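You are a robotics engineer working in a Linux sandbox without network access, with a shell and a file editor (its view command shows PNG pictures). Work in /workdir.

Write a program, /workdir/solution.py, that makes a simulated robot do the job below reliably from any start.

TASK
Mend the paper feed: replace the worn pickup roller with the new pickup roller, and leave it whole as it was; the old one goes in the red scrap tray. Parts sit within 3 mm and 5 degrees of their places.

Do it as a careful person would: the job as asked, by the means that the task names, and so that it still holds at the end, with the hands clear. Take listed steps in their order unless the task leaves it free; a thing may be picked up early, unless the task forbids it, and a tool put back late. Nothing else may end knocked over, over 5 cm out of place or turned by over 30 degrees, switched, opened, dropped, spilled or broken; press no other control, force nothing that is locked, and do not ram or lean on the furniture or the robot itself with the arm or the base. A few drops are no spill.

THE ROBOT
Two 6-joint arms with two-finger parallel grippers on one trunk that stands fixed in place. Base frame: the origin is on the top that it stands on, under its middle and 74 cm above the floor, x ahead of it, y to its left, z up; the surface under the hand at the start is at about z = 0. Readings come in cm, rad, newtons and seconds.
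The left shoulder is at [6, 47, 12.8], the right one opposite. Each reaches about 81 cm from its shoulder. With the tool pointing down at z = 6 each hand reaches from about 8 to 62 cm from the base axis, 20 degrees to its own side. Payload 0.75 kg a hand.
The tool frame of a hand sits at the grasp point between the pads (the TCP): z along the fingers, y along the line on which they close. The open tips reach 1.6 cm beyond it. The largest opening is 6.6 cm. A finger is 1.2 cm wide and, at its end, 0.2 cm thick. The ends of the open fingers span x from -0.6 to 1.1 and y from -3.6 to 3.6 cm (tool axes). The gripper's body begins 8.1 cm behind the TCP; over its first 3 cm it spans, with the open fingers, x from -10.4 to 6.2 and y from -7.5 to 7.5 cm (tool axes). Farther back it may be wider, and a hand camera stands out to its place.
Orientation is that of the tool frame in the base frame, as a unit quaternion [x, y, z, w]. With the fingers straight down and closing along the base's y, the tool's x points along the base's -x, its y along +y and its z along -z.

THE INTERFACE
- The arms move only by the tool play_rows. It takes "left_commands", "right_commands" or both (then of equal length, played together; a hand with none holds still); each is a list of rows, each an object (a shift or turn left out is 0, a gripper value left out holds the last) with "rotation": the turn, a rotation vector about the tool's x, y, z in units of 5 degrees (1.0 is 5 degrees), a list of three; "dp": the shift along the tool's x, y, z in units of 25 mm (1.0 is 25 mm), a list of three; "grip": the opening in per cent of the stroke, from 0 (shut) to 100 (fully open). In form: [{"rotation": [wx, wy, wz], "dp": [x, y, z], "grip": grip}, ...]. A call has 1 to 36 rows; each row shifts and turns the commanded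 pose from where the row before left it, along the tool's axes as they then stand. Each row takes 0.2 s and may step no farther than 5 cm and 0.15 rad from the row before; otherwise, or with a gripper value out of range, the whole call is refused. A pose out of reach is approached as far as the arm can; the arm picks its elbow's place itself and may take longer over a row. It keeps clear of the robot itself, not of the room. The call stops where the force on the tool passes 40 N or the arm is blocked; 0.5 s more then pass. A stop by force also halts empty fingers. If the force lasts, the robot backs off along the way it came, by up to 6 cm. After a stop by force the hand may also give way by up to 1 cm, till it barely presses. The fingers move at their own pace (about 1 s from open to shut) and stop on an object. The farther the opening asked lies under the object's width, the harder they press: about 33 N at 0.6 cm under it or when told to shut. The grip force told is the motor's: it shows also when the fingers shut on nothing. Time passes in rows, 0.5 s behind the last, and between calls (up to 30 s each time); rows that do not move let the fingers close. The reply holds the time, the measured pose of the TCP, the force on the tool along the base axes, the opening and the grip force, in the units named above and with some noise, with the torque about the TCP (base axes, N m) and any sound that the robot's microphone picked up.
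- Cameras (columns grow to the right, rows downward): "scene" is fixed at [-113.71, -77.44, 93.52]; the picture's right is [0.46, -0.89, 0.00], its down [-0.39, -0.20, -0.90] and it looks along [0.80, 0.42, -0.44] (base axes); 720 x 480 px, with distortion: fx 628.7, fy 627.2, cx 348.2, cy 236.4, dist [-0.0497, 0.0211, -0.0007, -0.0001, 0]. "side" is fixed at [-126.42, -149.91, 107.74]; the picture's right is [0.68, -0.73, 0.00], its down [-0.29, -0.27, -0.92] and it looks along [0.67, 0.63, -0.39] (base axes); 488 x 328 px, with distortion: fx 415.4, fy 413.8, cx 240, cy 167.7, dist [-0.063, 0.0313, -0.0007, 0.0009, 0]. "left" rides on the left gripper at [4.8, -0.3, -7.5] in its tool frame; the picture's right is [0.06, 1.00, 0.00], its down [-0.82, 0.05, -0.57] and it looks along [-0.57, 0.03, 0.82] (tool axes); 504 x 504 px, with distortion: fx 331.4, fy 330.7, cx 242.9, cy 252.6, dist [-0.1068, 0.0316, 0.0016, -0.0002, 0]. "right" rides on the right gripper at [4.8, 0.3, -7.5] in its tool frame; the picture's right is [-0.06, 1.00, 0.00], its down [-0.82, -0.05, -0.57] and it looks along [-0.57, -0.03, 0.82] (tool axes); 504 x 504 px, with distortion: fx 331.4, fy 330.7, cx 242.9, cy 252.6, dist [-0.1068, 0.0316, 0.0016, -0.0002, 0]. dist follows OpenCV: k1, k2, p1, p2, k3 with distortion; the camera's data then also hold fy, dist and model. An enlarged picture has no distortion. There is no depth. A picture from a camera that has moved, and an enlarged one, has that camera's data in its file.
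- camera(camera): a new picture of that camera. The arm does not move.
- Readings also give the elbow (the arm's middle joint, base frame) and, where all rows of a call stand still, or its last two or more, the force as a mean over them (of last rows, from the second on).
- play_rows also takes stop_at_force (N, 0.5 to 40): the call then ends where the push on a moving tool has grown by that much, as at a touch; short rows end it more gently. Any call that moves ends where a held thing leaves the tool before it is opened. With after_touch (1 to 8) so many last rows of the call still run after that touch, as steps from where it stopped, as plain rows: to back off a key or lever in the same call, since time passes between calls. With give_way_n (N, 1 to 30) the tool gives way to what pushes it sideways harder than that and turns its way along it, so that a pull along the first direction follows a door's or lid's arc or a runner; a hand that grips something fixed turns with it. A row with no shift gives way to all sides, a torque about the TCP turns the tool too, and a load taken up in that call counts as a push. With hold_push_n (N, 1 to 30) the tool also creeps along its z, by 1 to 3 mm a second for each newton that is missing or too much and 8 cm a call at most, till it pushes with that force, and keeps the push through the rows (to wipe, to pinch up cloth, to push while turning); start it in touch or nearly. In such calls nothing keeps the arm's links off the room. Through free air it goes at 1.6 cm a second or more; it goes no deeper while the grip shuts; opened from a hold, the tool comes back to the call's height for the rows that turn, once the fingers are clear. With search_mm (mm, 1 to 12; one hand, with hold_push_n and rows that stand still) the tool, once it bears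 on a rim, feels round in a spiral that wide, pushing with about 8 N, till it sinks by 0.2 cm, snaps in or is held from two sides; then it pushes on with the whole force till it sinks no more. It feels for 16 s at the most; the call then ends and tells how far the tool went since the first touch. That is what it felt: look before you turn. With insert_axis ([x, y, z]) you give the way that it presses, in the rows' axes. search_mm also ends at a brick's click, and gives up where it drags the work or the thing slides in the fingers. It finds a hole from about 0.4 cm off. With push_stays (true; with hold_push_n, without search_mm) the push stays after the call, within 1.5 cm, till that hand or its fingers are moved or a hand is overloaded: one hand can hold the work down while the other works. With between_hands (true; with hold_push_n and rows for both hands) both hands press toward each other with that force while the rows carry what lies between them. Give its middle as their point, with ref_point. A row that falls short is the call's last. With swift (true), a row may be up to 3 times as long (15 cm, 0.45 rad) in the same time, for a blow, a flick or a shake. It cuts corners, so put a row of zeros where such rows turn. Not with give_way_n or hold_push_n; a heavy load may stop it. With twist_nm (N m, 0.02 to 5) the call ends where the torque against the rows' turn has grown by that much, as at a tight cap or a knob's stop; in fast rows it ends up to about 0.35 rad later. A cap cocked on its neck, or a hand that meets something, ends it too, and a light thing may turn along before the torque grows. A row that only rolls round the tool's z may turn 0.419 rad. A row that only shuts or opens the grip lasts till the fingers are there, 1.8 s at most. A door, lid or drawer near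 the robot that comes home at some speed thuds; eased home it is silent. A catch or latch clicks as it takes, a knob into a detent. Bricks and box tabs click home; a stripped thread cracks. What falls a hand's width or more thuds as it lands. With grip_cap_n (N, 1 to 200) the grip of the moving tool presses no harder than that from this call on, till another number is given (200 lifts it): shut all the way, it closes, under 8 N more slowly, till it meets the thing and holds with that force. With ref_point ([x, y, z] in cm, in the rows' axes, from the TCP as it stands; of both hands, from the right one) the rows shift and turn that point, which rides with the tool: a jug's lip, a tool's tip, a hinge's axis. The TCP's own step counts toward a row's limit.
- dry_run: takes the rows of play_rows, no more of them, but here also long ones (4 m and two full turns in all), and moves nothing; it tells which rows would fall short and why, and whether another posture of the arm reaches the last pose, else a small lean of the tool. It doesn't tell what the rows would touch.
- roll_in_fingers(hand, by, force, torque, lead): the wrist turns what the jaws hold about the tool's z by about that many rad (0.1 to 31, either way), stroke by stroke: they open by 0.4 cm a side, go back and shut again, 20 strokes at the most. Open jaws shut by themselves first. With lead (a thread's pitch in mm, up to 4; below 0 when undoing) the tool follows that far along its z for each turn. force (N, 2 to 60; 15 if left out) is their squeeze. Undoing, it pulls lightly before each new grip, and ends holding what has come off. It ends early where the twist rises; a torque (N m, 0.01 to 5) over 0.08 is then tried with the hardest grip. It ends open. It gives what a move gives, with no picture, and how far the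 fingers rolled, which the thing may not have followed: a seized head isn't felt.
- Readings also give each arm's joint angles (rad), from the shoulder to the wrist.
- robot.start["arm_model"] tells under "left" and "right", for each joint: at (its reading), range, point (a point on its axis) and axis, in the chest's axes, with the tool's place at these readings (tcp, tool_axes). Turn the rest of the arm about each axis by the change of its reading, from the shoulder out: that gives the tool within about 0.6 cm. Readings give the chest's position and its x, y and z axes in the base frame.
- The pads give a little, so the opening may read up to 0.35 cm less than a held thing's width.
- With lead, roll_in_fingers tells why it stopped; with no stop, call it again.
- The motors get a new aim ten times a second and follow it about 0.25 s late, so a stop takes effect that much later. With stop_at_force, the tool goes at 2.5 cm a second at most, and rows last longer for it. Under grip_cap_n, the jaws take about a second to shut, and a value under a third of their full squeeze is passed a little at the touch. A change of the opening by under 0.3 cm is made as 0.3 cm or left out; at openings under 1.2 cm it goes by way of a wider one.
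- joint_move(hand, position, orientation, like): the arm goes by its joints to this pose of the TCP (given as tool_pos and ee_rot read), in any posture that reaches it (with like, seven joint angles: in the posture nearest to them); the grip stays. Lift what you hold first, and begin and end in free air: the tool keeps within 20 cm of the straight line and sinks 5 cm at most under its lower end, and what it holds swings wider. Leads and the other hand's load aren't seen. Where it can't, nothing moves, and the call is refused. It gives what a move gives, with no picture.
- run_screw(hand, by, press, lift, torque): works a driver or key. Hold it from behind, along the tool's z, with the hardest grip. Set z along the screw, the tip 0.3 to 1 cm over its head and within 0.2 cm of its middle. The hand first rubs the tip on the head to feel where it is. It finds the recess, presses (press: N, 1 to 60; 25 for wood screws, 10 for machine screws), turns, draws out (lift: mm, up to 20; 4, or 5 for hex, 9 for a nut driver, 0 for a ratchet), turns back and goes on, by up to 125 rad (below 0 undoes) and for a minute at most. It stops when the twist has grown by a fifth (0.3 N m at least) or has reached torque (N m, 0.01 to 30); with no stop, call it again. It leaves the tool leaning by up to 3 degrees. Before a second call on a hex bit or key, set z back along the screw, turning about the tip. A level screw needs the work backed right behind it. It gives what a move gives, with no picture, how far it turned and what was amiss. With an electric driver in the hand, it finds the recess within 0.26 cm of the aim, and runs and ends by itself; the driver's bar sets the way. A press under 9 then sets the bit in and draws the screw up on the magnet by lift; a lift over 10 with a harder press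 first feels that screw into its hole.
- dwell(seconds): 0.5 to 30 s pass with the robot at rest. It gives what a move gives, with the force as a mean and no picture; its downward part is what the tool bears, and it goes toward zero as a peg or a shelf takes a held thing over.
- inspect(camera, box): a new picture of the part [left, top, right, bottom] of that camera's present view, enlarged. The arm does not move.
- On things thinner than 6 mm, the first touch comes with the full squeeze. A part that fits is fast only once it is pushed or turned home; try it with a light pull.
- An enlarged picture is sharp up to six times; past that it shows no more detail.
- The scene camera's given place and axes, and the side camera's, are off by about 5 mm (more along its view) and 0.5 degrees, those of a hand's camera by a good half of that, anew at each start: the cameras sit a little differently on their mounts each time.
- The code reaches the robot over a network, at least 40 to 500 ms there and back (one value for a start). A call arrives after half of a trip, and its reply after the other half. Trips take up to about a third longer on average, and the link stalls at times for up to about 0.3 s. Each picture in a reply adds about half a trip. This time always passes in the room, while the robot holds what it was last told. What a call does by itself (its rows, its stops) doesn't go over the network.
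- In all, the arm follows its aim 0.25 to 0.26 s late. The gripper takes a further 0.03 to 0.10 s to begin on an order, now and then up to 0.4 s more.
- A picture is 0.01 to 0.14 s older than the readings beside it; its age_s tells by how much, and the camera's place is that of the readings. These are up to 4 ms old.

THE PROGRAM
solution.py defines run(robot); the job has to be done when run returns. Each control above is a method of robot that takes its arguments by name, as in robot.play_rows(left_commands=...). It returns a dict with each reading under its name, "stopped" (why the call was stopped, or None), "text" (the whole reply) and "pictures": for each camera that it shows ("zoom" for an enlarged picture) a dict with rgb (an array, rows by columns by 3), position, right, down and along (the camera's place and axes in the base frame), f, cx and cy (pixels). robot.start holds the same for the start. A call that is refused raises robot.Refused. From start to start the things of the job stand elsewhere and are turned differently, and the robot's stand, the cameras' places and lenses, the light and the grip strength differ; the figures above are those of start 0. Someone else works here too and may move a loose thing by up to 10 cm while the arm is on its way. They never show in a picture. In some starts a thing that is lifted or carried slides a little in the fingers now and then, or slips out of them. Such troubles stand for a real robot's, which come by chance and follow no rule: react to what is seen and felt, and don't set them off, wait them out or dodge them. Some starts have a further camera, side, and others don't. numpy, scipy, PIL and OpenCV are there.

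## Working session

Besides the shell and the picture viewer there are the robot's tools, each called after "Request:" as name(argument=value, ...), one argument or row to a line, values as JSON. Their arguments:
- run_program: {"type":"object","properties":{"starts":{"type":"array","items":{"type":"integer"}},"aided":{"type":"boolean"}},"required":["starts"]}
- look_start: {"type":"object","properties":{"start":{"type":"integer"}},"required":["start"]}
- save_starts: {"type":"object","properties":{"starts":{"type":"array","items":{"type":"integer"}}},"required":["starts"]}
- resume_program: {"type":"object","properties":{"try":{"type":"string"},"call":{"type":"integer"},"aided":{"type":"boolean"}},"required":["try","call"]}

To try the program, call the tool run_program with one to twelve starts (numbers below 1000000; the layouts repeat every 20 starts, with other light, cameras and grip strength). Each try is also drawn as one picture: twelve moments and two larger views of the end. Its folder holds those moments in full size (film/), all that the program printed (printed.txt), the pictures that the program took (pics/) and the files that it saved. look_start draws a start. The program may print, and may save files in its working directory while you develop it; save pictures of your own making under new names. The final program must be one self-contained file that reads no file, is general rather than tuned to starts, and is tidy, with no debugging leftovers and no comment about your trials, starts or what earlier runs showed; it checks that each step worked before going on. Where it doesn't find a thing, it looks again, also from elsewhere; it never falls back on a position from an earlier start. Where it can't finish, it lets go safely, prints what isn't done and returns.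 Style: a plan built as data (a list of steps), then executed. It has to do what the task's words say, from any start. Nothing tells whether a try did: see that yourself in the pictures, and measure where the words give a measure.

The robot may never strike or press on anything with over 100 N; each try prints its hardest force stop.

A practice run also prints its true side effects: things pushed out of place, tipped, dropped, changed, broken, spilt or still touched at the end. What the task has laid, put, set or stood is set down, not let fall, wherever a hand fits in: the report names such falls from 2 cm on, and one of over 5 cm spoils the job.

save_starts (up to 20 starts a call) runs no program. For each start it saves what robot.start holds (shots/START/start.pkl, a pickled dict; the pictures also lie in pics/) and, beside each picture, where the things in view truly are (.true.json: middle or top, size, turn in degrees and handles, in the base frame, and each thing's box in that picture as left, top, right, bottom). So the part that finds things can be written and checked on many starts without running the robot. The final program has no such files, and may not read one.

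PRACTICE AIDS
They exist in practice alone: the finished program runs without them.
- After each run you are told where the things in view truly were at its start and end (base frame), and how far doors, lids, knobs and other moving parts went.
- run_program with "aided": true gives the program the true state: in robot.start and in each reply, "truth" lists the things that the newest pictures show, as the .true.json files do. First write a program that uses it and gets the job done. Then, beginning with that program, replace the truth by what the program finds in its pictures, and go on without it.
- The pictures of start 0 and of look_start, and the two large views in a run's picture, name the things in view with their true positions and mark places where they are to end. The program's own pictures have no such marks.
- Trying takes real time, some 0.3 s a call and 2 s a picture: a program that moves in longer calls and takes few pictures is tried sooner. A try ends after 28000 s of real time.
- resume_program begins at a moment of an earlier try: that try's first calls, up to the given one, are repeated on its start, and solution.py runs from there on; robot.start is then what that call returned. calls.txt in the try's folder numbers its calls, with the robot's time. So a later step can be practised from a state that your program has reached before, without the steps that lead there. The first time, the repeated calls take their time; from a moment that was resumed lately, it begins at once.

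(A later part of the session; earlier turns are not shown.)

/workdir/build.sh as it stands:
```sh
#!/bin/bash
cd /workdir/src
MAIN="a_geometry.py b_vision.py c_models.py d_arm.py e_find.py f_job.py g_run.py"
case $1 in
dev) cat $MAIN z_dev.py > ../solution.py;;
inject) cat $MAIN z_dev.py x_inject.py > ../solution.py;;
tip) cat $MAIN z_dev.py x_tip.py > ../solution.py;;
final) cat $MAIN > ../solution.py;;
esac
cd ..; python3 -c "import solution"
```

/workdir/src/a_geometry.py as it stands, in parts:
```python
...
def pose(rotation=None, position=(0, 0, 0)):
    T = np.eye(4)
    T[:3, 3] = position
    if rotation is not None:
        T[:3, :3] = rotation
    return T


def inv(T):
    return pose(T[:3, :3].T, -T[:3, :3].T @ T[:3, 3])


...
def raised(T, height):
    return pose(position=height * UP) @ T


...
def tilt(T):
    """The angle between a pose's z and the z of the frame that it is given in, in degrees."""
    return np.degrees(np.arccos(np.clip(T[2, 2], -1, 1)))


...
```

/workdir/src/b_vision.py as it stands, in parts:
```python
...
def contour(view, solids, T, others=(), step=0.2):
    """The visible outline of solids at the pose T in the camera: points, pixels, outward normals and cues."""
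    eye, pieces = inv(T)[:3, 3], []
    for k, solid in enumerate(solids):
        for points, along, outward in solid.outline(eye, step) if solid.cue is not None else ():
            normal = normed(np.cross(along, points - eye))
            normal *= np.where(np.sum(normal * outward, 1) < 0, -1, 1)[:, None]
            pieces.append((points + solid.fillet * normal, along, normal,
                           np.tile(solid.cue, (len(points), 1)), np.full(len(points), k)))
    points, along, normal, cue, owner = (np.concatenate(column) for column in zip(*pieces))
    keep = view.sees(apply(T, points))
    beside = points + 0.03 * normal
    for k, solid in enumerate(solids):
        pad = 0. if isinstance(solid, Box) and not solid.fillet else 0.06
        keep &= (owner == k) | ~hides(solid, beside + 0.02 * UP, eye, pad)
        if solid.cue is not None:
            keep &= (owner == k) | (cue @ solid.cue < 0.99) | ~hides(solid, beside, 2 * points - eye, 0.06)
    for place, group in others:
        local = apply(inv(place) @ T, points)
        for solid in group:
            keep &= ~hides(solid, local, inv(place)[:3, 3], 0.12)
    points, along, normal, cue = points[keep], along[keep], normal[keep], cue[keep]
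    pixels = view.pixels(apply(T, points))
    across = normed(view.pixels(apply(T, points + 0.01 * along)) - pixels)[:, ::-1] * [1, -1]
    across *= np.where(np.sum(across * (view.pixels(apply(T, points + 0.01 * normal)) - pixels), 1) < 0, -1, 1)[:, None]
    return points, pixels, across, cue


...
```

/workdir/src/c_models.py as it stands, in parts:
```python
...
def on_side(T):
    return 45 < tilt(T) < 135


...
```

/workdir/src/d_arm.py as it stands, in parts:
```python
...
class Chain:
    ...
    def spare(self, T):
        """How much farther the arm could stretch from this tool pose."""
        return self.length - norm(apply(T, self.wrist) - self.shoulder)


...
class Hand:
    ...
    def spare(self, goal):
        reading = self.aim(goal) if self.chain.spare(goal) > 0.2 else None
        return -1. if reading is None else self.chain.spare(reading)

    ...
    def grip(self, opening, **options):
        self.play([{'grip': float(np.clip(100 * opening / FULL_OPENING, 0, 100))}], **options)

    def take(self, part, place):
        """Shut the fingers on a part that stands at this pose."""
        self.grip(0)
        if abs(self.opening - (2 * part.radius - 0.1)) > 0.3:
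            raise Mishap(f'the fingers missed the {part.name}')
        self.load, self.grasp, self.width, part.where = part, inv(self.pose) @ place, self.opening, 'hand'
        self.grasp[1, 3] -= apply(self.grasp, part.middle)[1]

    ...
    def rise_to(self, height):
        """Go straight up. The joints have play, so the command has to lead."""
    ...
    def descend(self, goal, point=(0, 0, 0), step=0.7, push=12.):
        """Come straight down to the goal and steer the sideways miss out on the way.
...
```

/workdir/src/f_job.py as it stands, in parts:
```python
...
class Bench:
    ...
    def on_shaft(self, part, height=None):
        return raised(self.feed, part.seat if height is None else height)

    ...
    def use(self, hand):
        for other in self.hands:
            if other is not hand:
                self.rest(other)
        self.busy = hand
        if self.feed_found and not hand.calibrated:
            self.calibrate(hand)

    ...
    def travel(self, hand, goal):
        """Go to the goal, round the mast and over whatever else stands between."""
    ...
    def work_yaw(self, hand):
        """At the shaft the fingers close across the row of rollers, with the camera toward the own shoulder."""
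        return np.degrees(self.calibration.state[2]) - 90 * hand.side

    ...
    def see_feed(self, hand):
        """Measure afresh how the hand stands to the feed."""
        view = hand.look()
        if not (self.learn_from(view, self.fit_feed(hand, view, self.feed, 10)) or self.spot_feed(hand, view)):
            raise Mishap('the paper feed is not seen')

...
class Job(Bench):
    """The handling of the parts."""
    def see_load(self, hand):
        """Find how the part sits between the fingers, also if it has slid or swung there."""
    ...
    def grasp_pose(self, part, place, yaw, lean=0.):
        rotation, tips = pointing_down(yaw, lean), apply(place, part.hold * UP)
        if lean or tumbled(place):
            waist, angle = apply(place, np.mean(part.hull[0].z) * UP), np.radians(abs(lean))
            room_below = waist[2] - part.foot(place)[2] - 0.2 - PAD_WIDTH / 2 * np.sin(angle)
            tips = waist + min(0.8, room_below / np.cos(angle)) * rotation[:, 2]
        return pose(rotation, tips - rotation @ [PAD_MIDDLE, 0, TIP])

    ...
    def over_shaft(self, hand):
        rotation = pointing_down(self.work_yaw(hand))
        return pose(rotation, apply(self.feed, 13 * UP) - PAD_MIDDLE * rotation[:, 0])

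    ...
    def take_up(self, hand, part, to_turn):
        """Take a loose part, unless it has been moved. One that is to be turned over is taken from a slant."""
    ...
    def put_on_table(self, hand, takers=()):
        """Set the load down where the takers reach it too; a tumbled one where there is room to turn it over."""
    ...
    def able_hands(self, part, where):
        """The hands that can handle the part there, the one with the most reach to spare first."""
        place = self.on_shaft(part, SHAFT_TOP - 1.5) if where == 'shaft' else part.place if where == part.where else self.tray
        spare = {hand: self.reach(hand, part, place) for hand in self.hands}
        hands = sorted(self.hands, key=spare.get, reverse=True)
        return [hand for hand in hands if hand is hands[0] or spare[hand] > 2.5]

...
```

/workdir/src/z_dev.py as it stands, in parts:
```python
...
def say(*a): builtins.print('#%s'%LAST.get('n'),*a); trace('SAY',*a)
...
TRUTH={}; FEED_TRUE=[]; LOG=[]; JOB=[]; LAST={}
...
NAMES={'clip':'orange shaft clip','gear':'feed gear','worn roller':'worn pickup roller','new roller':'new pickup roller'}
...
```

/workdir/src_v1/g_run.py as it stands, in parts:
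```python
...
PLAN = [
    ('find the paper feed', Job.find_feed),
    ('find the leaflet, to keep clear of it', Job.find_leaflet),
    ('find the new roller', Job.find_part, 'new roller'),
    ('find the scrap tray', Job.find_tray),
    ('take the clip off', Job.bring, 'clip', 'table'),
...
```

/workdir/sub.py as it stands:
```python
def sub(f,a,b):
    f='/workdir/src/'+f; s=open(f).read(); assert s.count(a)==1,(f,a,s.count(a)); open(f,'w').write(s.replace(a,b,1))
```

```bash
cd /workdir && sed -n 330,604p src/f_job.py && cat src/g_run.py src/z_dev.py src/x_inject.py src/x_tip.py
```

```text
        """The yaw that leaves the hand most room at this place, at all these leans, and that room."""
        points, changes, options = hand_points(2 * part.radius + 1.4), range(0, 181, 15), []
        if on_side(place):
            along = (np.degrees(heading(place)) - self.work_yaw(hand)) * hand.side % 180
            changes = [change for change in (along, along - 180) if change > -60]
        for change in changes:
            yaw = self.work_yaw(hand) + change * hand.side
            grasps = [self.grasp_pose(part, place, yaw, lean) for lean in leans]
            room = min(self.clearance(apply(grasp, points), part) for grasp in grasps)
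            if any(leans) and room > 0 and min(hand.spare(raised(grasp, up)) for grasp in grasps for up in (0, 6)) < 2.5:
                room = 0.
            options.append((min(room, 1.5) - abs(change) / 400, yaw, room))
        return max(options)[1:]

    def over_shaft(self, hand):
        rotation = pointing_down(self.work_yaw(hand))
        return pose(rotation, apply(self.feed, 13 * UP) - PAD_MIDDLE * rotation[:, 0])

    def take_off_shaft(self, hand, part):
        hand.grip(2 * part.radius + 1.4)
        self.travel(hand, self.over_shaft(hand))
        self.see_feed(hand)
        if not hand.descend(self.grasp_pose(part, self.on_shaft(part), self.work_yaw(hand))):
            raise Mishap(f'something is in the way of the {part.name}')
        hand.take(part, self.on_shaft(part))
        hand.rise_to(hand.height + SHAFT_TOP + 1.3 - part.seat)
        self.see_load(hand)
        hand.rise_to(hand.height + SHAFT_TOP + 1 - (hand.pose @ hand.grasp)[2, 3])

    def take_up(self, hand, part, to_turn):
        """Take a loose part, unless it has been moved. One that is to be turned over is taken from a slant."""
        yaw, room = self.best_yaw(hand, part, part.place, (-part.lean, part.lean)) if to_turn else (0, 0)
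        lean = part.lean if part.place[:3, 2] @ pointing_down(yaw)[:, 0] < -0.5 else -part.lean
        if room < 1 or part.where != 'table':
            yaw, lean = self.best_yaw(hand, part, part.place)[0], 0
        grasp = self.grasp_pose(part, part.place, yaw, lean)
        over = 2 * apply(part.place, part.middle)[2] - part.spot[2] - apply(grasp, [PAD_MIDDLE, 0, TIP])[2]
        hold = inv(part.place) @ grasp
        hand.grip(2 * part.radius + 1.8)
        self.travel(hand, raised(grasp, over + 3))
        if self.see_near(hand, part) > 1.2:
            return print(f'the {part.name} has been moved; following it')
        hand.descend(raised(part.place @ hold, over + 0.8))
        if self.see_near(hand, part) > 0.5:
            hand.rise_to(hand.height + 2)
            return print(f'the {part.name} has been moved; following it')
        if not hand.descend(part.place @ hold) and hand.height > (part.place @ hold)[2, 3] + 0.4:
            raise Mishap(f'something is in the way of the {part.name}')
        hand.take(part, part.place)
        hand.rise_to(hand.height + 2)
        self.see_load(hand)

    # setting down

    def carrying(self, hand, spot, yaw, lean=0.):
        """The tool's pose that rests the held part on this spot; without a lean, squarely."""
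        rotation = pointing_down(yaw, lean)
        place = hand.load.settled(pose(rotation) @ hand.grasp, spot)
        if not lean:
            return place @ inv(hand.grasp)
        return pose(rotation, apply(place, hand.load.middle) - rotation @ apply(hand.grasp, hand.load.middle))

    def best_lean(self, hand):
        """The lean at which the held part, let go, comes to rest nearest to upright."""
        def cost(lean):
            quarters = tilt(pose(pointing_down(0, lean)) @ hand.grasp) / 90
            off = abs(quarters - round(quarters))
            return off > 0.28, round(quarters), off

        return min((0, -hand.load.lean, hand.load.lean), key=cost)

    def let_go(self, hand, where):
        hand.ease()
        part = hand.release(where)
        hand.grip(2 * part.radius + 1.3)
        top = 2 * apply(part.place, part.middle)[2] - part.spot[2]
        hand.rise_to(max(top, SHAFT_TOP if where == 'shaft' else 0) + TIP + 2)

    def set_down(self, hand, spot, where, yaw, lean=0.):
        part = hand.load
        self.see_load(hand)
        goal = self.carrying(hand, spot, yaw, lean)
        if not hand.descend(raised(goal, 1), hand.grasp[:3, 3], push=8) and hand.height > goal[2, 3] + 1.6:
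            raise Mishap(f'something is in the way under the {part.name}')
        if hand.press(goal[2, 3] - 1.5, push=6, step=0.2):
            raise Mishap(f'the {part.name} meets nothing to stand on')
        self.let_go(hand, where)
        if lean or tumbled(part.place):
            self.see_how_it_lies(part)
        else:
            self.see_near(hand, part)

    def put_on_table(self, hand, takers=()):
        """Set the load down where the takers reach it too; a tumbled one where there is room to turn it over."""
        part, lean, taken = hand.load, self.best_lean(hand), []
        leans = (-part.lean, part.lean) if lean or tumbled(UPSIDE_DOWN @ hand.grasp) else (0,)
        for _ in range(4):
            spot = self.free_spot(part, [hand] if any(leans) else [hand, *takers], leans, taken)
            yaw, _ = self.best_yaw(hand, part, pose(position=spot), leans)
            self.travel(hand, raised(self.carrying(hand, spot, yaw, lean), HOVER))
            view = hand.look()
            patch = spot + np.vstack([circle(radius) for radius in np.arange(0.5, part.radius + 1.6, 0.5)])
            if np.mean(sample(view, 'table', apply(inv(view.eye()), patch), self.in_the_way(hand, view)) < 0) < 0.1:
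                break
            taken.append(spot)
        self.set_down(hand, spot, 'table', yaw, lean)

    def put_in_tray(self, hand):
        yaw = self.work_yaw(hand)
        for height in (11, 5, 5, 5, 5):
            expected = self.tray[:3, 3]
            self.travel(hand, self.within_reach(hand, raised(self.carrying(hand, expected, yaw), height)))
            if not self.spot_tray(hand, hand.look(), 0.15):
                self.tray = None
                raise Mishap('the scrap tray is not where it was')
            if height < 6 and norm(self.tray[:3, 3] - expected) < 1.3:
                return self.set_down(hand, self.tray[:3, 3] + TRAY_FLOOR * UP, 'tray', yaw)
        raise Mishap('the scrap tray does not stay in one place')

    def put_on_shaft(self, hand):
        part, yaw = hand.load, self.work_yaw(hand)
        turned = rotvec(inv(self.feed) @ self.carrying(hand, self.feed[:3, 3], yaw) @ hand.grasp)[2]
        yaw -= np.clip(np.degrees(turned), -part.leeway, part.leeway)

        def at(height):
            return self.carrying(hand, self.feed[:3, 3] + height * UP, yaw)

        def press_to(height, push, step):
            return hand.press(at(height)[2, 3], push, step)

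        def entered():
            return (hand.pose @ hand.grasp)[2, 3] < SHAFT_TOP - 0.45

        self.travel(hand, at(SHAFT_TOP + 3))
        for _ in range(5):
            self.see_feed(hand)
            self.see_load(hand)
            if not hand.secure:
                raise Mishap(f'the {part.name} does not sit well in the fingers')
            hand.descend(at(SHAFT_TOP - 0.1), hand.grasp[:3, 3], step=0.3, push=6)
            if not press_to(SHAFT_TOP - 0.5, 6, 0.2):
                hand.feel_for_hole()
            if entered():
                if not press_to(part.seat + 0.8, 8, 0.5):
                    hand.feel_for_hole()
                    press_to(part.seat + 0.8, 8, 0.5)
                press_to(part.seat - 0.4, 6, 0.25)
                self.see_load(hand)
            if entered():
                return self.let_go(hand, 'shaft')
            hand.rise_to(at(SHAFT_TOP + 2.5)[2, 3])
        hand.secure = False
        raise Mishap(f'the {part.name} does not go onto the shaft')

    def press_home(self, hand, part):
        """Check that the part is down on its seat, and press it there with the fingertips where it is not."""
        snaps = part.name == 'clip'
        for presses, push in enumerate((22, 30, None) if snaps else (8, 14, None)):
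            proud = self.see_on_shaft(hand, part)
            if proud is None:
                part.where = 'lost'
                raise Mishap(f'the {part.name} is not seen on the shaft')
            if proud < 0.3 and (not snaps or 'snap' in hand.heard or presses == 2 and proud < 0.04):
                return
            if push is None:
                raise Mishap(f'the {part.name} does not go home')
            hand.grip(0 if snaps else 1.2)
            top = raised(self.over_shaft(hand), part.seat + part.height + TIP - 13)
            hand.rise_to(self.over_shaft(hand)[2, 3] + 0.8)
            hand.descend(raised(top, 0.4), step=0.4, push=8)
            hand.press(top[2, 3] - 0.6, push, 0.15, until='snap' if snaps else None)
            hand.ease()
            hand.rise_to(self.over_shaft(hand)[2, 3])
            hand.grip(2 * part.radius + 1.3)

    # whole moves

    def reach(self, hand, part, place):
        """How much reach the hand has to spare for handling the part at this place."""
        return hand.spare(raised(self.grasp_pose(part, place, self.work_yaw(hand)), 3))

    def able_hands(self, part, where):
        """The hands that can handle the part there, the one with the most reach to spare first."""
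        place = self.on_shaft(part, SHAFT_TOP - 1.5) if where == 'shaft' else part.place if where == part.where else self.tray
        spare = {hand: self.reach(hand, part, place) for hand in self.hands}
        hands = sorted(self.hands, key=spare.get, reverse=True)
        return [hand for hand in hands if hand is hands[0] or spare[hand] > 2.5]

    def free_spot(self, part, hands, leans, taken):
        """A spot on the table near the feed where these hands have reach and room, clear of everything else."""
        def suits(hand, place):
            return self.reach(hand, part, place) > 3.5 and self.best_yaw(hand, part, place, leans)[1] > 1.2

        spots = [np.array([x, y, 0.]) for x in range(11, 42, 2) for y in range(-34, 35, 2)]
        spots.sort(key=lambda spot: norm(spot - apply(self.feed, [-6, 0, 0])))
        for room in (4.5, 3, 1.5):
            for spot in spots:
                if (all(norm(spot - other) > room + 4 for other in taken)
                        and self.clearance(spot + circle(part.radius, 1), part) > room
                        and all(suits(hand, pose(position=spot)) for hand in hands)):
                    return spot
        raise Mishap(f'there is no room to set the {part.name} down')

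    def move(self, part, where):
        """Bring the part one leg nearer to its destination.

        It goes by way of the table where no hand reaches both ends, and where it has to be turned or held afresh.
        """
        if where == 'tray' and self.tray is None:
            self.find_tray()
        givers = self.able_hands(part, 'shaft' if where == 'table' else where)
        if part.where != 'hand':
            takers = self.able_hands(part, part.where)
            hand = next((hand for hand in givers if hand in takers), takers[0])
            self.use(hand)
            if part.where == 'shaft':
                self.take_off_shaft(hand, part)
            else:
                self.take_up(hand, part, where == 'shaft' and tumbled(part.place))
        if part.where == 'hand':
            hand = next(hand for hand in self.hands if hand.load is part)
            self.use(hand)
            if where == 'table' or hand not in givers or where == 'shaft' and not hand.secure:
                self.put_on_table(hand, givers[:1])
            elif where == 'tray':
                self.put_in_tray(hand)
            else:
                self.put_on_shaft(hand)

    def bring(self, name, where):
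        part = self.parts[name]
        for _ in range(10):
            if part.where != where:
                self.move(part, where)
        if part.where != where:
            raise Mishap(f'the {name} did not get to the {where}')
        if where == 'shaft':
            self.press_home(self.busy, part)

    def lift_clear(self, hand):
        if hand.height < 13:
            if hand.load is None and hand.opening < FULL_OPENING - 1:
                hand.grip(hand.opening + 1)
            hand.rise_to(14)

    def recover(self):
        """Lift the hands clear and find afresh whatever has got lost."""
        for hand in self.hands:
            self.lift_clear(hand)
        for part in self.parts.values():
            if part.where == 'lost' and part.place is not None:
                self.find_again(self.busy, part)

    def find_again(self, hand, part):
        hand.grip(FULL_OPENING)
        if self.away(part, self.feed[:3, 3]) < 2.5:
            self.travel(hand, self.over_shaft(hand))
            if self.see_on_shaft(hand, part) is not None:
                part.where = 'shaft'
                return
        if not self.spot_part(hand, hand.look(), part):
            self.find_part(part.name)
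        self.see_how_it_lies(part)

    def withdraw(self):
        """Put down whatever is still held, and take the hands away."""
        for hand in self.hands:
            if hand.load is not None:
                self.lift_clear(hand)
                self.put_on_table(hand)
        for hand in self.hands:
            self.lift_clear(hand)
            self.rest(hand)


# ---------------------------------------------------------------- the plan

PLAN = [
    ('find the paper feed', Job.find_feed),
    ('find the leaflet, to keep clear of it', Job.find_leaflet),
    ('find the new roller', Job.find_part, 'new roller'),
    ('find the scrap tray', Job.find_tray),
    ('take the clip off', Job.bring, 'clip', 'table'),
    ('take the gear off', Job.bring, 'gear', 'table'),
    ('put the worn roller in the scrap tray', Job.bring, 'worn roller', 'tray'),
    ('fit the new roller', Job.bring, 'new roller', 'shaft'),
    ('put the gear back', Job.bring, 'gear', 'shaft'),
    ('put the clip back and press it home', Job.bring, 'clip', 'shaft'),
    ('take the hands away', Job.withdraw),
]
ATTEMPTS = 5


def carry_out(job, title, action, *arguments):
    """Do one step, with a fresh look after each mishap. True if it is done."""
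    print('=======', title)
    for attempt in range(ATTEMPTS):
        try:
            if attempt:
                job.recover()
            action(job, *arguments)
            return True
        except (Mishap, job.robot.Refused) as trouble:
            print(f'{title}: {trouble}')
    return False


def run(robot):
    job = Job(robot)
    for number, step in enumerate(PLAN):
        if not carry_out(job, *step):
            carry_out(job, 'let go safely', Job.withdraw)
            print('Not done: ' + '; '.join(title for title, *_ in PLAN[number:]) + '.')
            return
    print('The paper feed is mended.')
# ---- development hooks
import pickle, traceback, time as _time
np.set_printoptions(suppress=True,linewidth=220,precision=2)
import builtins
def trace(*a): builtins.print(*a,file=open('trace.txt','a'))
def say(*a): builtins.print('#%s'%LAST.get('n'),*a); trace('SAY',*a)
def print(*a): (trace if str(a[0]).startswith((' ','==')) else say)(*a)
TRUTH={}; FEED_TRUE=[]; LOG=[]; JOB=[]; LAST={}
class Spy:
    def __init__(s,robot):
        s.r=robot; s.Refused=robot.Refused; s.start=robot.start; s.n=0; s.take(robot.start)
    def take(s,rep):
        LAST['rep']=rep
        LAST['truth']={t['name']:t for t in rep.get('truth') or []}
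        TRUTH.update(LAST['truth'])
        if not FEED_TRUE and 'brake roller' in TRUTH: FEED_TRUE.append(np.round(np.array(TRUTH['brake roller']['centre'][:2])+[0,3.2],1))
        if rep.get('pictures'): LAST['pic']=next(iter(rep['pictures'].values())); LAST['k']=LAST.get('k',-2)+1
        if 'time' in rep: LAST['time']=rep['time']
    def __getattr__(s,k):
        def f(**kw):
            s.n+=1; LAST['n']=s.n
            rep=getattr(s.r,k)(**kw); s.take(rep); open('texts.txt','a').write('#%d %s\n'%(s.n,rep['text'].split('truth')[0].replace('\n',' | '))); return rep
        return f
def _wrap(cls,name,after=None,before=None):
    f=getattr(cls,name) if isinstance(cls,type) else cls[name]
    def g(*a,**k):
        if before: before(*a,**k)
        r=f(*a,**k)
        if after: after(r,*a,**k)
        return r
    if isinstance(cls,type): setattr(cls,name,g)
    else: cls[name]=g
def _played(rep,h,rows,**k):
    rep=LAST['rep']
    U=inv(h.calibration.feed()); s=''
    if h.load is not None: s='part %s'%apply(U@h.pose@h.grasp,[0,0,0])
    extra=[v for kk,v in rep.items() if ('sound' in kk or 'heard' in kk) and v]
    print('  #%d %.1f %s n%d'%(LAST['n'],rep['time'],h.name[0],len(rows)),apply(U,h.pose[:3,3]),s,'lag',h.reading[:3,3]-h.command[:3,3],'F',h.force,'w',h.opening,rep['stopped'] or '',extra or '', k or '')
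_wrap(Hand,'play',_played)
def _looked(v,h,*a,**k):
    v.truth=LAST['truth']; job=JOB[0]
    v.rec=dict(n=LAST['n'],k=LAST['k'],pic=LAST['pic'],eye=v.eye(),mount=h.mount(),opening=h.opening,hand=h.name,truth=v.truth,feed=job.feed,load=h.load and h.load.name,grasp=h.grasp,where={p.name:p.where for p in job.parts.values()},fits=[])
    LOG.append(v.rec)
_wrap(Hand,'look',_looked)
def _tracked(fit,view,solids,T,spread,reach,*a,**k):
    if not hasattr(view,'rec') or spread[3]==0.1 and solids is not FEED: return
    who='feed' if solids is FEED else next((p.name for p in JOB[0].parts.values() if p.solids is solids),'other')
    view.rec['fits'].append((who,fit.pose,fit.share)); d=twist(inv(T)@fit.pose); s=''
    if who in NAMES:
        W=view.eye()@fit.pose; t=view.truth.get(NAMES[who]); off=np.r_[JOB[0].feed[:2,3]-np.array(FEED_TRUE[0]),0] if FEED_TRUE else 0
        s='world %s tilt %.1f head %.0f n %d'%(apply(W,JOB[0].parts[who].height/2*UP)-off,tilt(W),np.degrees(heading(W)),fit.count)+(' true %s tilt %s yaw %s'%(t['centre'],t['tilt'],t['yaw']) if t else '')
    print('  #%d fit %s share %.2f moved'%(view.rec['n'],who,fit.share),d[:3],np.degrees(d[3:]),s)
_wrap(globals(),'track',_tracked)
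_wrap(Calibration,'update',lambda r,c,*a,**k:print('     chi %.1f'%c.chi,r))
_wrap(Job,'__init__',lambda r,j,*a:JOB.append(j))
for _n in ('take_off_shaft','take_up','set_down','put_on_shaft','put_in_tray','calibrate','let_go','travel'):
    _wrap(Job,_n,before=lambda j,h,*a,_n=_n,**k:print(' --',_n,h.name))
_wrap(Hand,'aim',lambda r,h,g:r is None and print('     no aim',h.name,g[:3,3],np.degrees(h.yaw(g)),'spare',h.chain.spare(g),h.joints))
for _n in ('descend','press','rise_to'):
    _wrap(Hand,_n,before=lambda h,*a,_n=_n,**k:print('  -',_n))
_wrap(Job,'see_load',lambda r,j,h,*a,**k:print('     grasp',h.grasp[:3,3],np.degrees(np.arcsin(h.grasp[:2,2])),h.secure,'tilt %.1f'%tilt(h.pose@h.grasp)))
_wrap(globals(),'find_tray',lambda r,v,*a:print('     tray',r[0][:2,3]-(JOB[0].feed[:2,3]-FEED_TRUE[0] if FEED_TRUE else 0),np.degrees(rotvec(r[0])[2]).round(),'share %.2f'%r[1],'true',[TRUTH.get('scrap tray',{}).get(k) for k in ('centre','yaw')]))
_wrap(globals(),'find_leaflet',lambda r,v,*a:print('     leaflet',r is not None and (r[:2,3],np.degrees(np.arctan2(-r[0,1],r[1,1])).round()),'true',[TRUTH.get('leaflet',{}).get(k) for k in ('centre','yaw')]))
_wrap(globals(),'painted',lambda r,v,p,*a:r or print('     not painted as',p.name))
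NAMES={'clip':'orange shaft clip','gear':'feed gear','worn roller':'worn pickup roller','new roller':'new pickup roller'}
_run=run
def run(robot):
    t=_time.process_time()
    try: _run(Spy(robot))
    except Exception: say(traceback.format_exc())
    finally:
        for l in LOG: l['pic']={k:v for k,v in l['pic'].items() if k!='rgb'}
        pickle.dump(LOG,open('log.pkl','wb')); print('cpu',_time.process_time()-t)
# ---- fault injection
RATE=0.012
import random
_play=Hand.play
def _faulty(h,rows,**k):
    if 'rng' not in LAST: LAST['rng']=random.Random(str(h.robot.start['left_tool_pos'])+str(h.robot.start['right_force'])+SALT)
    rng=LAST['rng']
    if h.load is not None and not k and 'grip' not in rows[0] and h.load.name in VICTIMS and LAST.get('drops',0)<MAXDROPS:
        W=h.pose@h.grasp; free=(W[2,3]>0.8 and norm((W-h.calibration.feed())[:2,3])>1) or W[2,3]>8.3 or len(rows)>3
        for i in range(len(rows)+1):
            if free and rng.random()<RATE:
                LAST['drops']=LAST.get('drops',0)+1
                rows=[dict(r) for r in rows[:i+3]]; rows+=[{} for _ in range(i+7-len(rows))]
                rows[i]['grip']=min(100,(h.opening+0.7)/6.6*100); rows[i+3]['grip']=0
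                rep=h.robot.play_rows(**{h.name+'_commands':rows}); h.note(rep); h.command=h.reading
                say('INJECT',h.load.name,'row',i,'at',apply(inv(h.calibration.feed())@h.pose@h.grasp,[0,0,0]))
                _play(h,[{'grip':0}]); return None
    return _play(h,rows,**k)
Hand.play=_faulty
SALT='a'; MAXDROPS=4; VICTIMS=('clip','gear','worn roller','new roller')
# ---- tip parts over on purpose
def tip(job,name,quarters):
    part=job.parts[name]
    for _ in range(6):
        if part.where!='hand':
            if round(tilt(part.place)/90)>=quarters: return
            hands=job.able_hands(part,part.where); hand=job.busy if job.busy in hands else hands[0]; job.use(hand)
            flip=on_side(part.place)
            if flip: part.lean*=-1
            job.take_up(hand,part,True)
            if flip: part.lean*=-1
        if part.where=='hand':
            hand=job.busy; lean=np.degrees(np.arcsin(hand.pose[2,0])); say('TIP',name,'lean',round(lean))
            keep=Job.best_lean,Job.free_spot,Job.best_yaw; L=(-part.lean,part.lean)
            Job.best_lean=lambda j,h:-np.sign(lean)*part.lean if abs(lean)>15 else 0
            Job.free_spot=lambda j,p,h,l,t:keep[1](j,p,h,L,t); Job.best_yaw=lambda j,h,p,pl,l=(0,):keep[2](j,h,p,pl,L if h.load else l)
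            try: job.put_on_table(hand)
            finally: Job.best_lean,Job.free_spot,Job.best_yaw=keep
            say('  now',round(tilt(part.place)),'true',TRUTH[NAMES[name]]['tilt'])
PLAN[4:]=[PLAN[4],('tip clip',tip,'clip',2),PLAN[5],('tip gear',tip,'gear',2),('worn',Job.bring,'worn roller','table'),('tip worn',tip,'worn roller',1),PLAN[6],('tip new',tip,'new roller',2)]+PLAN[7:]
```

```bash
cd /workdir && cat sub.py && cat > /tmp/p1.py <<'EOF'
from sub import sub
sub('b_vision.py', """    eye, pieces = inv(T)[:3, 3], []
    for k, solid""", """    eye, none = inv(T)[:3, 3], np.zeros((0, 3))
    pieces = [(none, none, none, none, none[:, 0])]
    for k, solid""")
sub('f_job.py', """            changes = [change for change in (along, along - 180) if change > -60]""",
"""            changes = [change for change in (along - 180, along, along + 180) if -60 < change < 200]""")
EOF
PYTHONPATH=. python3 /tmp/p1.py; cat sim.py; cat t23.py; ls runs | tail -20; sed -n 1,5p runs/019_start4/printed.txt; grep -n "SAY" runs/019_start4/trace.txt | head -50
```

```text
def sub(f,a,b):
    f='/workdir/src/'+f; s=open(f).read(); assert s.count(a)==1,(f,a,s.count(a)); open(f,'w').write(s.replace(a,b,1))
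"""offline job with a kinematic dummy robot"""
import pickle,glob,numpy as np
src=''.join(open(f'/workdir/src/{f}.py').read() for f in ('a_geometry','b_vision','c_models','d_arm','e_find','f_job','g_run'))
exec(compile(src,'all','exec'))
np.set_printoptions(suppress=True,linewidth=220,precision=2)
class R: 
    class Refused(Exception): pass
def job_at(n,feed):
    r=R(); r.start=pickle.load(open(f'/workdir/shots/{n}/start.pkl','rb')); j=Job(r); j.calibration.state[:2]=feed; j.feed_found=True; return j
from lab import *
run=sys.argv[1]; ns=[int(a) for a in sys.argv[2:]]; parts=make_parts(); os.system('rm -f v/c*.png'); k=0
for l in load(run):
    if l['n'] in ns:
        v=view_of(l); im=v.rgb[:,:,::-1].copy()
        F=[(s*len(contour(v,parts[w].solids,T,(),0.1)[0]) if s else 0,w,T,s) for w,T,s in l['fits'] if w in parts]
        if F:
            _,w,T,s=max(F,key=lambda f:f[0]); im=draw(v,parts[w].solids,T); cv2.putText(im,'#%d %.2f'%(l['n'],s),(5,490),0,1,(255,255,255),2)
        cv2.imwrite('v/c%02d.png'%k,im); k+=1
os.system('python3 mont.py v/m.png 4 0.66 v/c??.png')
017_start4007
017_start4008
017_start4009
017_start4010
017_start4011
017_start4012
018_start0
018_start1
018_start10
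018_start11
018_start2
018_start3
018_start4
018_start5
018_start6
018_start7
018_start8
018_start9
019_start0
019_start4
#71 TIP clip lean 2
#93   now 0 true 0
#110 TIP clip lean -37
#133   now 90 true 86
#151 TIP clip lean 2
121:SAY TIP clip lean 2
149:SAY   now 0 true 0
173:SAY TIP clip lean -37
229:SAY   now 90 true 86
254:SAY TIP clip lean 2
310:SAY   now 90 true 90
335:SAY TIP clip lean 2
391:SAY   now 90 true 90
416:SAY TIP clip lean 2
472:SAY   now 90 true 90
497:SAY TIP clip lean 2
553:SAY   now 90 true 90
629:SAY TIP gear lean 2
657:SAY   now 0 true 0
680:SAY Traceback (most recent call last):
717:SAY cpu 29.638231763
```

```bash
cd /workdir && cat > /tmp/p2.py <<'EOF'
from sub import sub
sub('f_job.py', """            if any(leans) and room > 0 and min(hand.spare(raised(grasp, up)) for grasp in grasps for up in (0, 6)) < 2.5:
                room = 0.
""", """            if any(leans) and room > 0:
                room = min(room, *(hand.spare(raised(grasp, up)) - 1.5 for grasp in grasps for up in (0, 6)))
""")
sub('f_job.py', "if room < 1 or part.where != 'table':", "if room < 0.6 or part.where != 'table':")
EOF
PYTHONPATH=. python3 /tmp/p2.py
cat > src/x_tip.py <<'EOF'
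# ---- tip parts over on purpose
def tip(job,name,quarters):
    part=job.parts[name]
    for _ in range(6):
        if part.where=='shaft':
            hand=job.able_hands(part,'shaft')[0]; job.use(hand); hand.grip(2*part.radius+1.4)
            job.travel(hand,job.over_shaft(hand)); job.see_feed(hand)
            g=job.grasp_pose(part,job.on_shaft(part),job.work_yaw(hand),-part.lean); g=g@pose(position=[0,0,0.8])
            job.travel(hand,raised(g,4)); job.see_feed(hand); hand.descend(g); hand.take(part,job.on_shaft(part)); hand.rise_to(hand.height+5); job.see_load(hand)
        elif part.where!='hand':
            if round(tilt(part.place)/90)>=quarters: return
            hands=job.able_hands(part,part.where); hand=job.busy if job.busy in hands else hands[0]; job.use(hand)
            flip=on_side(part.place)
            if flip: part.lean*=-1
            job.take_up(hand,part,True)
            if flip: part.lean*=-1
        if part.where=='hand':
            hand=job.busy; lean=np.degrees(np.arcsin(hand.pose[2,0])); say('TIP',name,'lean',round(lean))
            keep=Job.best_lean,Job.free_spot,Job.best_yaw; L=(-part.lean,part.lean)
            Job.best_lean=lambda j,h:-np.sign(lean)*part.lean if abs(lean)>15 else 0
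            Job.free_spot=lambda j,p,h,l,t:keep[1](j,p,h,L,t); Job.best_yaw=lambda j,h,p,pl,l=(0,):keep[2](j,h,p,pl,L if h.load else l)
            try: job.put_on_table(hand)
            finally: Job.best_lean,Job.free_spot,Job.best_yaw=keep
            say('  now',round(tilt(part.place)),'true',TRUTH[NAMES[name]]['tilt'])
PLAN[4:]=[PLAN[4],('tip clip',tip,'clip',2),('tip gear',tip,'gear',2),('worn',Job.bring,'worn roller','table'),('tip worn',tip,'worn roller',1),PLAN[6],('tip new',tip,'new roller',2)]+PLAN[7:]
EOF
./build.sh tip
```

```text
(no output)
```

Request:
run_program(
  starts=[0,4],
  aided=true,
)

```text
start 0: the program ran to its end; ended at 476 s after 406 calls; force stops 0; side effects: none; picture: runs/020_start0/film.png
truly, at the start (base frame, cm): brake roller middle [29.0, -12.6, 4.4], turned -90.0 degrees; new pickup roller middle [13.6, -7.1, 1.7], turned 142.0 degrees; feed gear middle [29.0, -9.4, 6.9], turned -90.0 degrees; green shaft clip middle [29.0, -12.5, 6.9], turned -90.0 degrees; orange shaft clip middle [29.0, -9.4, 8.5], turned -90.0 degrees; worn pickup roller middle [29.0, -9.4, 4.4], turned -90.0 degrees; red scrap tray top [28.7, 12.8, 0.4], turned -77.0 degrees; scrap tray middle [28.7, 12.8, 1.2], turned -77.0 degrees; leaflet middle [55.6, -18.9, 13.3], turned -98.0 degrees
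truly, at the end (base frame, cm): brake roller middle [29.0, -12.6, 4.4], turned -90.0 degrees; new pickup roller middle [13.6, -7.1, 1.7], turned 142.0 degrees; feed gear middle [22.6, -25.7, 1.9], turned 90.0 degrees; green shaft clip middle [29.0, -12.5, 6.9], turned -90.0 degrees; orange shaft clip middle [16.9, -17.9, 0.7], turned -67.0 degrees; worn pickup roller middle [29.0, -9.4, 4.4], turned -91.0 degrees; red scrap tray top [28.7, 12.8, 0.4], turned -77.0 degrees; scrap tray middle [28.7, 12.8, 1.2], turned -77.0 degrees; leaflet middle [55.6, -18.9, 13.3], turned -98.0 degrees
#69 TIP clip lean 1
#88   now 0 true 0
#104 TIP clip lean -36
#126   now 90 true 86
#144 TIP clip lean -36
#164   now 180 true 180
#179 TIP gear lean -43
#200   now 90 true 90
#206 tip gear: the gear is not where it was
#239 TIP gear lean 45
#261   now 90 true 90
#279 TIP gear lean 45
#300   now 90 true 90
#310 tip gear: the gear is not where it was
#325 tip gear: the gear is not where it was
#357 TIP gear lean 45
#378   now 90 true 90
#388 tip gear: the gear is not where it was
#403 tip gear: the gear is not where it was
#406 Not done: tip gear; worn; tip worn; put the worn roller in the scrap tray; tip new; fit the new roller; put the gear back; put the clip back and press it home; take the hands away.
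#406 cpu 39.727629267999994

start 4: the program ran to its end; ended at 299 s after 236 calls; force stops 0; side effects: none; picture: runs/020_start4/film.png
truly, at the start (base frame, cm): brake roller middle [34.0, -7.6, 4.4], turned -90.0 degrees; new pickup roller middle [38.9, -20.3, 1.7], turned -172.0 degrees; feed gear middle [34.0, -4.4, 6.9], turned -90.0 degrees; green shaft clip middle [34.0, -7.6, 6.9], turned -90.0 degrees; orange shaft clip middle [34.0, -4.4, 8.5], turned -90.0 degrees; worn pickup roller middle [34.0, -4.4, 4.4], turned -90.0 degrees; red scrap tray top [29.7, 14.9, 0.4], turned -63.0 degrees; scrap tray middle [29.7, 14.9, 1.2], turned -63.0 degrees; leaflet middle [60.7, 6.5, 13.3], turned -77.0 degrees
truly, at the end (base frame, cm): brake roller middle [34.0, -7.6, 4.4], turned -90.0 degrees; new pickup roller middle [38.9, -20.3, 1.7], turned -172.0 degrees; feed gear middle [23.7, -16.1, 0.8], turned -93.0 degrees; green shaft clip middle [34.0, -7.6, 6.9], turned -90.0 degrees; orange shaft clip middle [24.5, -6.1, 0.7], turned -56.0 degrees; worn pickup roller middle [34.0, -4.4, 4.4], turned -93.0 degrees; red scrap tray top [29.7, 14.9, 0.4], turned -63.0 degrees; scrap tray middle [29.7, 14.9, 1.2], turned -63.0 degrees
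#71 TIP clip lean 1
#93   now 0 true 0
#109 TIP clip lean -37
#131   now 90 true 90
#149 TIP clip lean -37
#172   now 180 true 180
#187 TIP gear lean -43
#209   now 90 true 90
#219 tip gear: the gear is not where it was
#226 tip gear: the right hand cannot reach a pose on its way
#229 tip gear: the right hand cannot reach a pose on its way
#232 tip gear: the right hand cannot reach a pose on its way
#235 tip gear: the right hand cannot reach a pose on its way
#236 Not done: tip gear; worn; tip worn; put the worn roller in the scrap tray; tip new; fit the new roller; put the gear back; put the clip back and press it home; take the hands away.
#236 cpu 20.20727776
```

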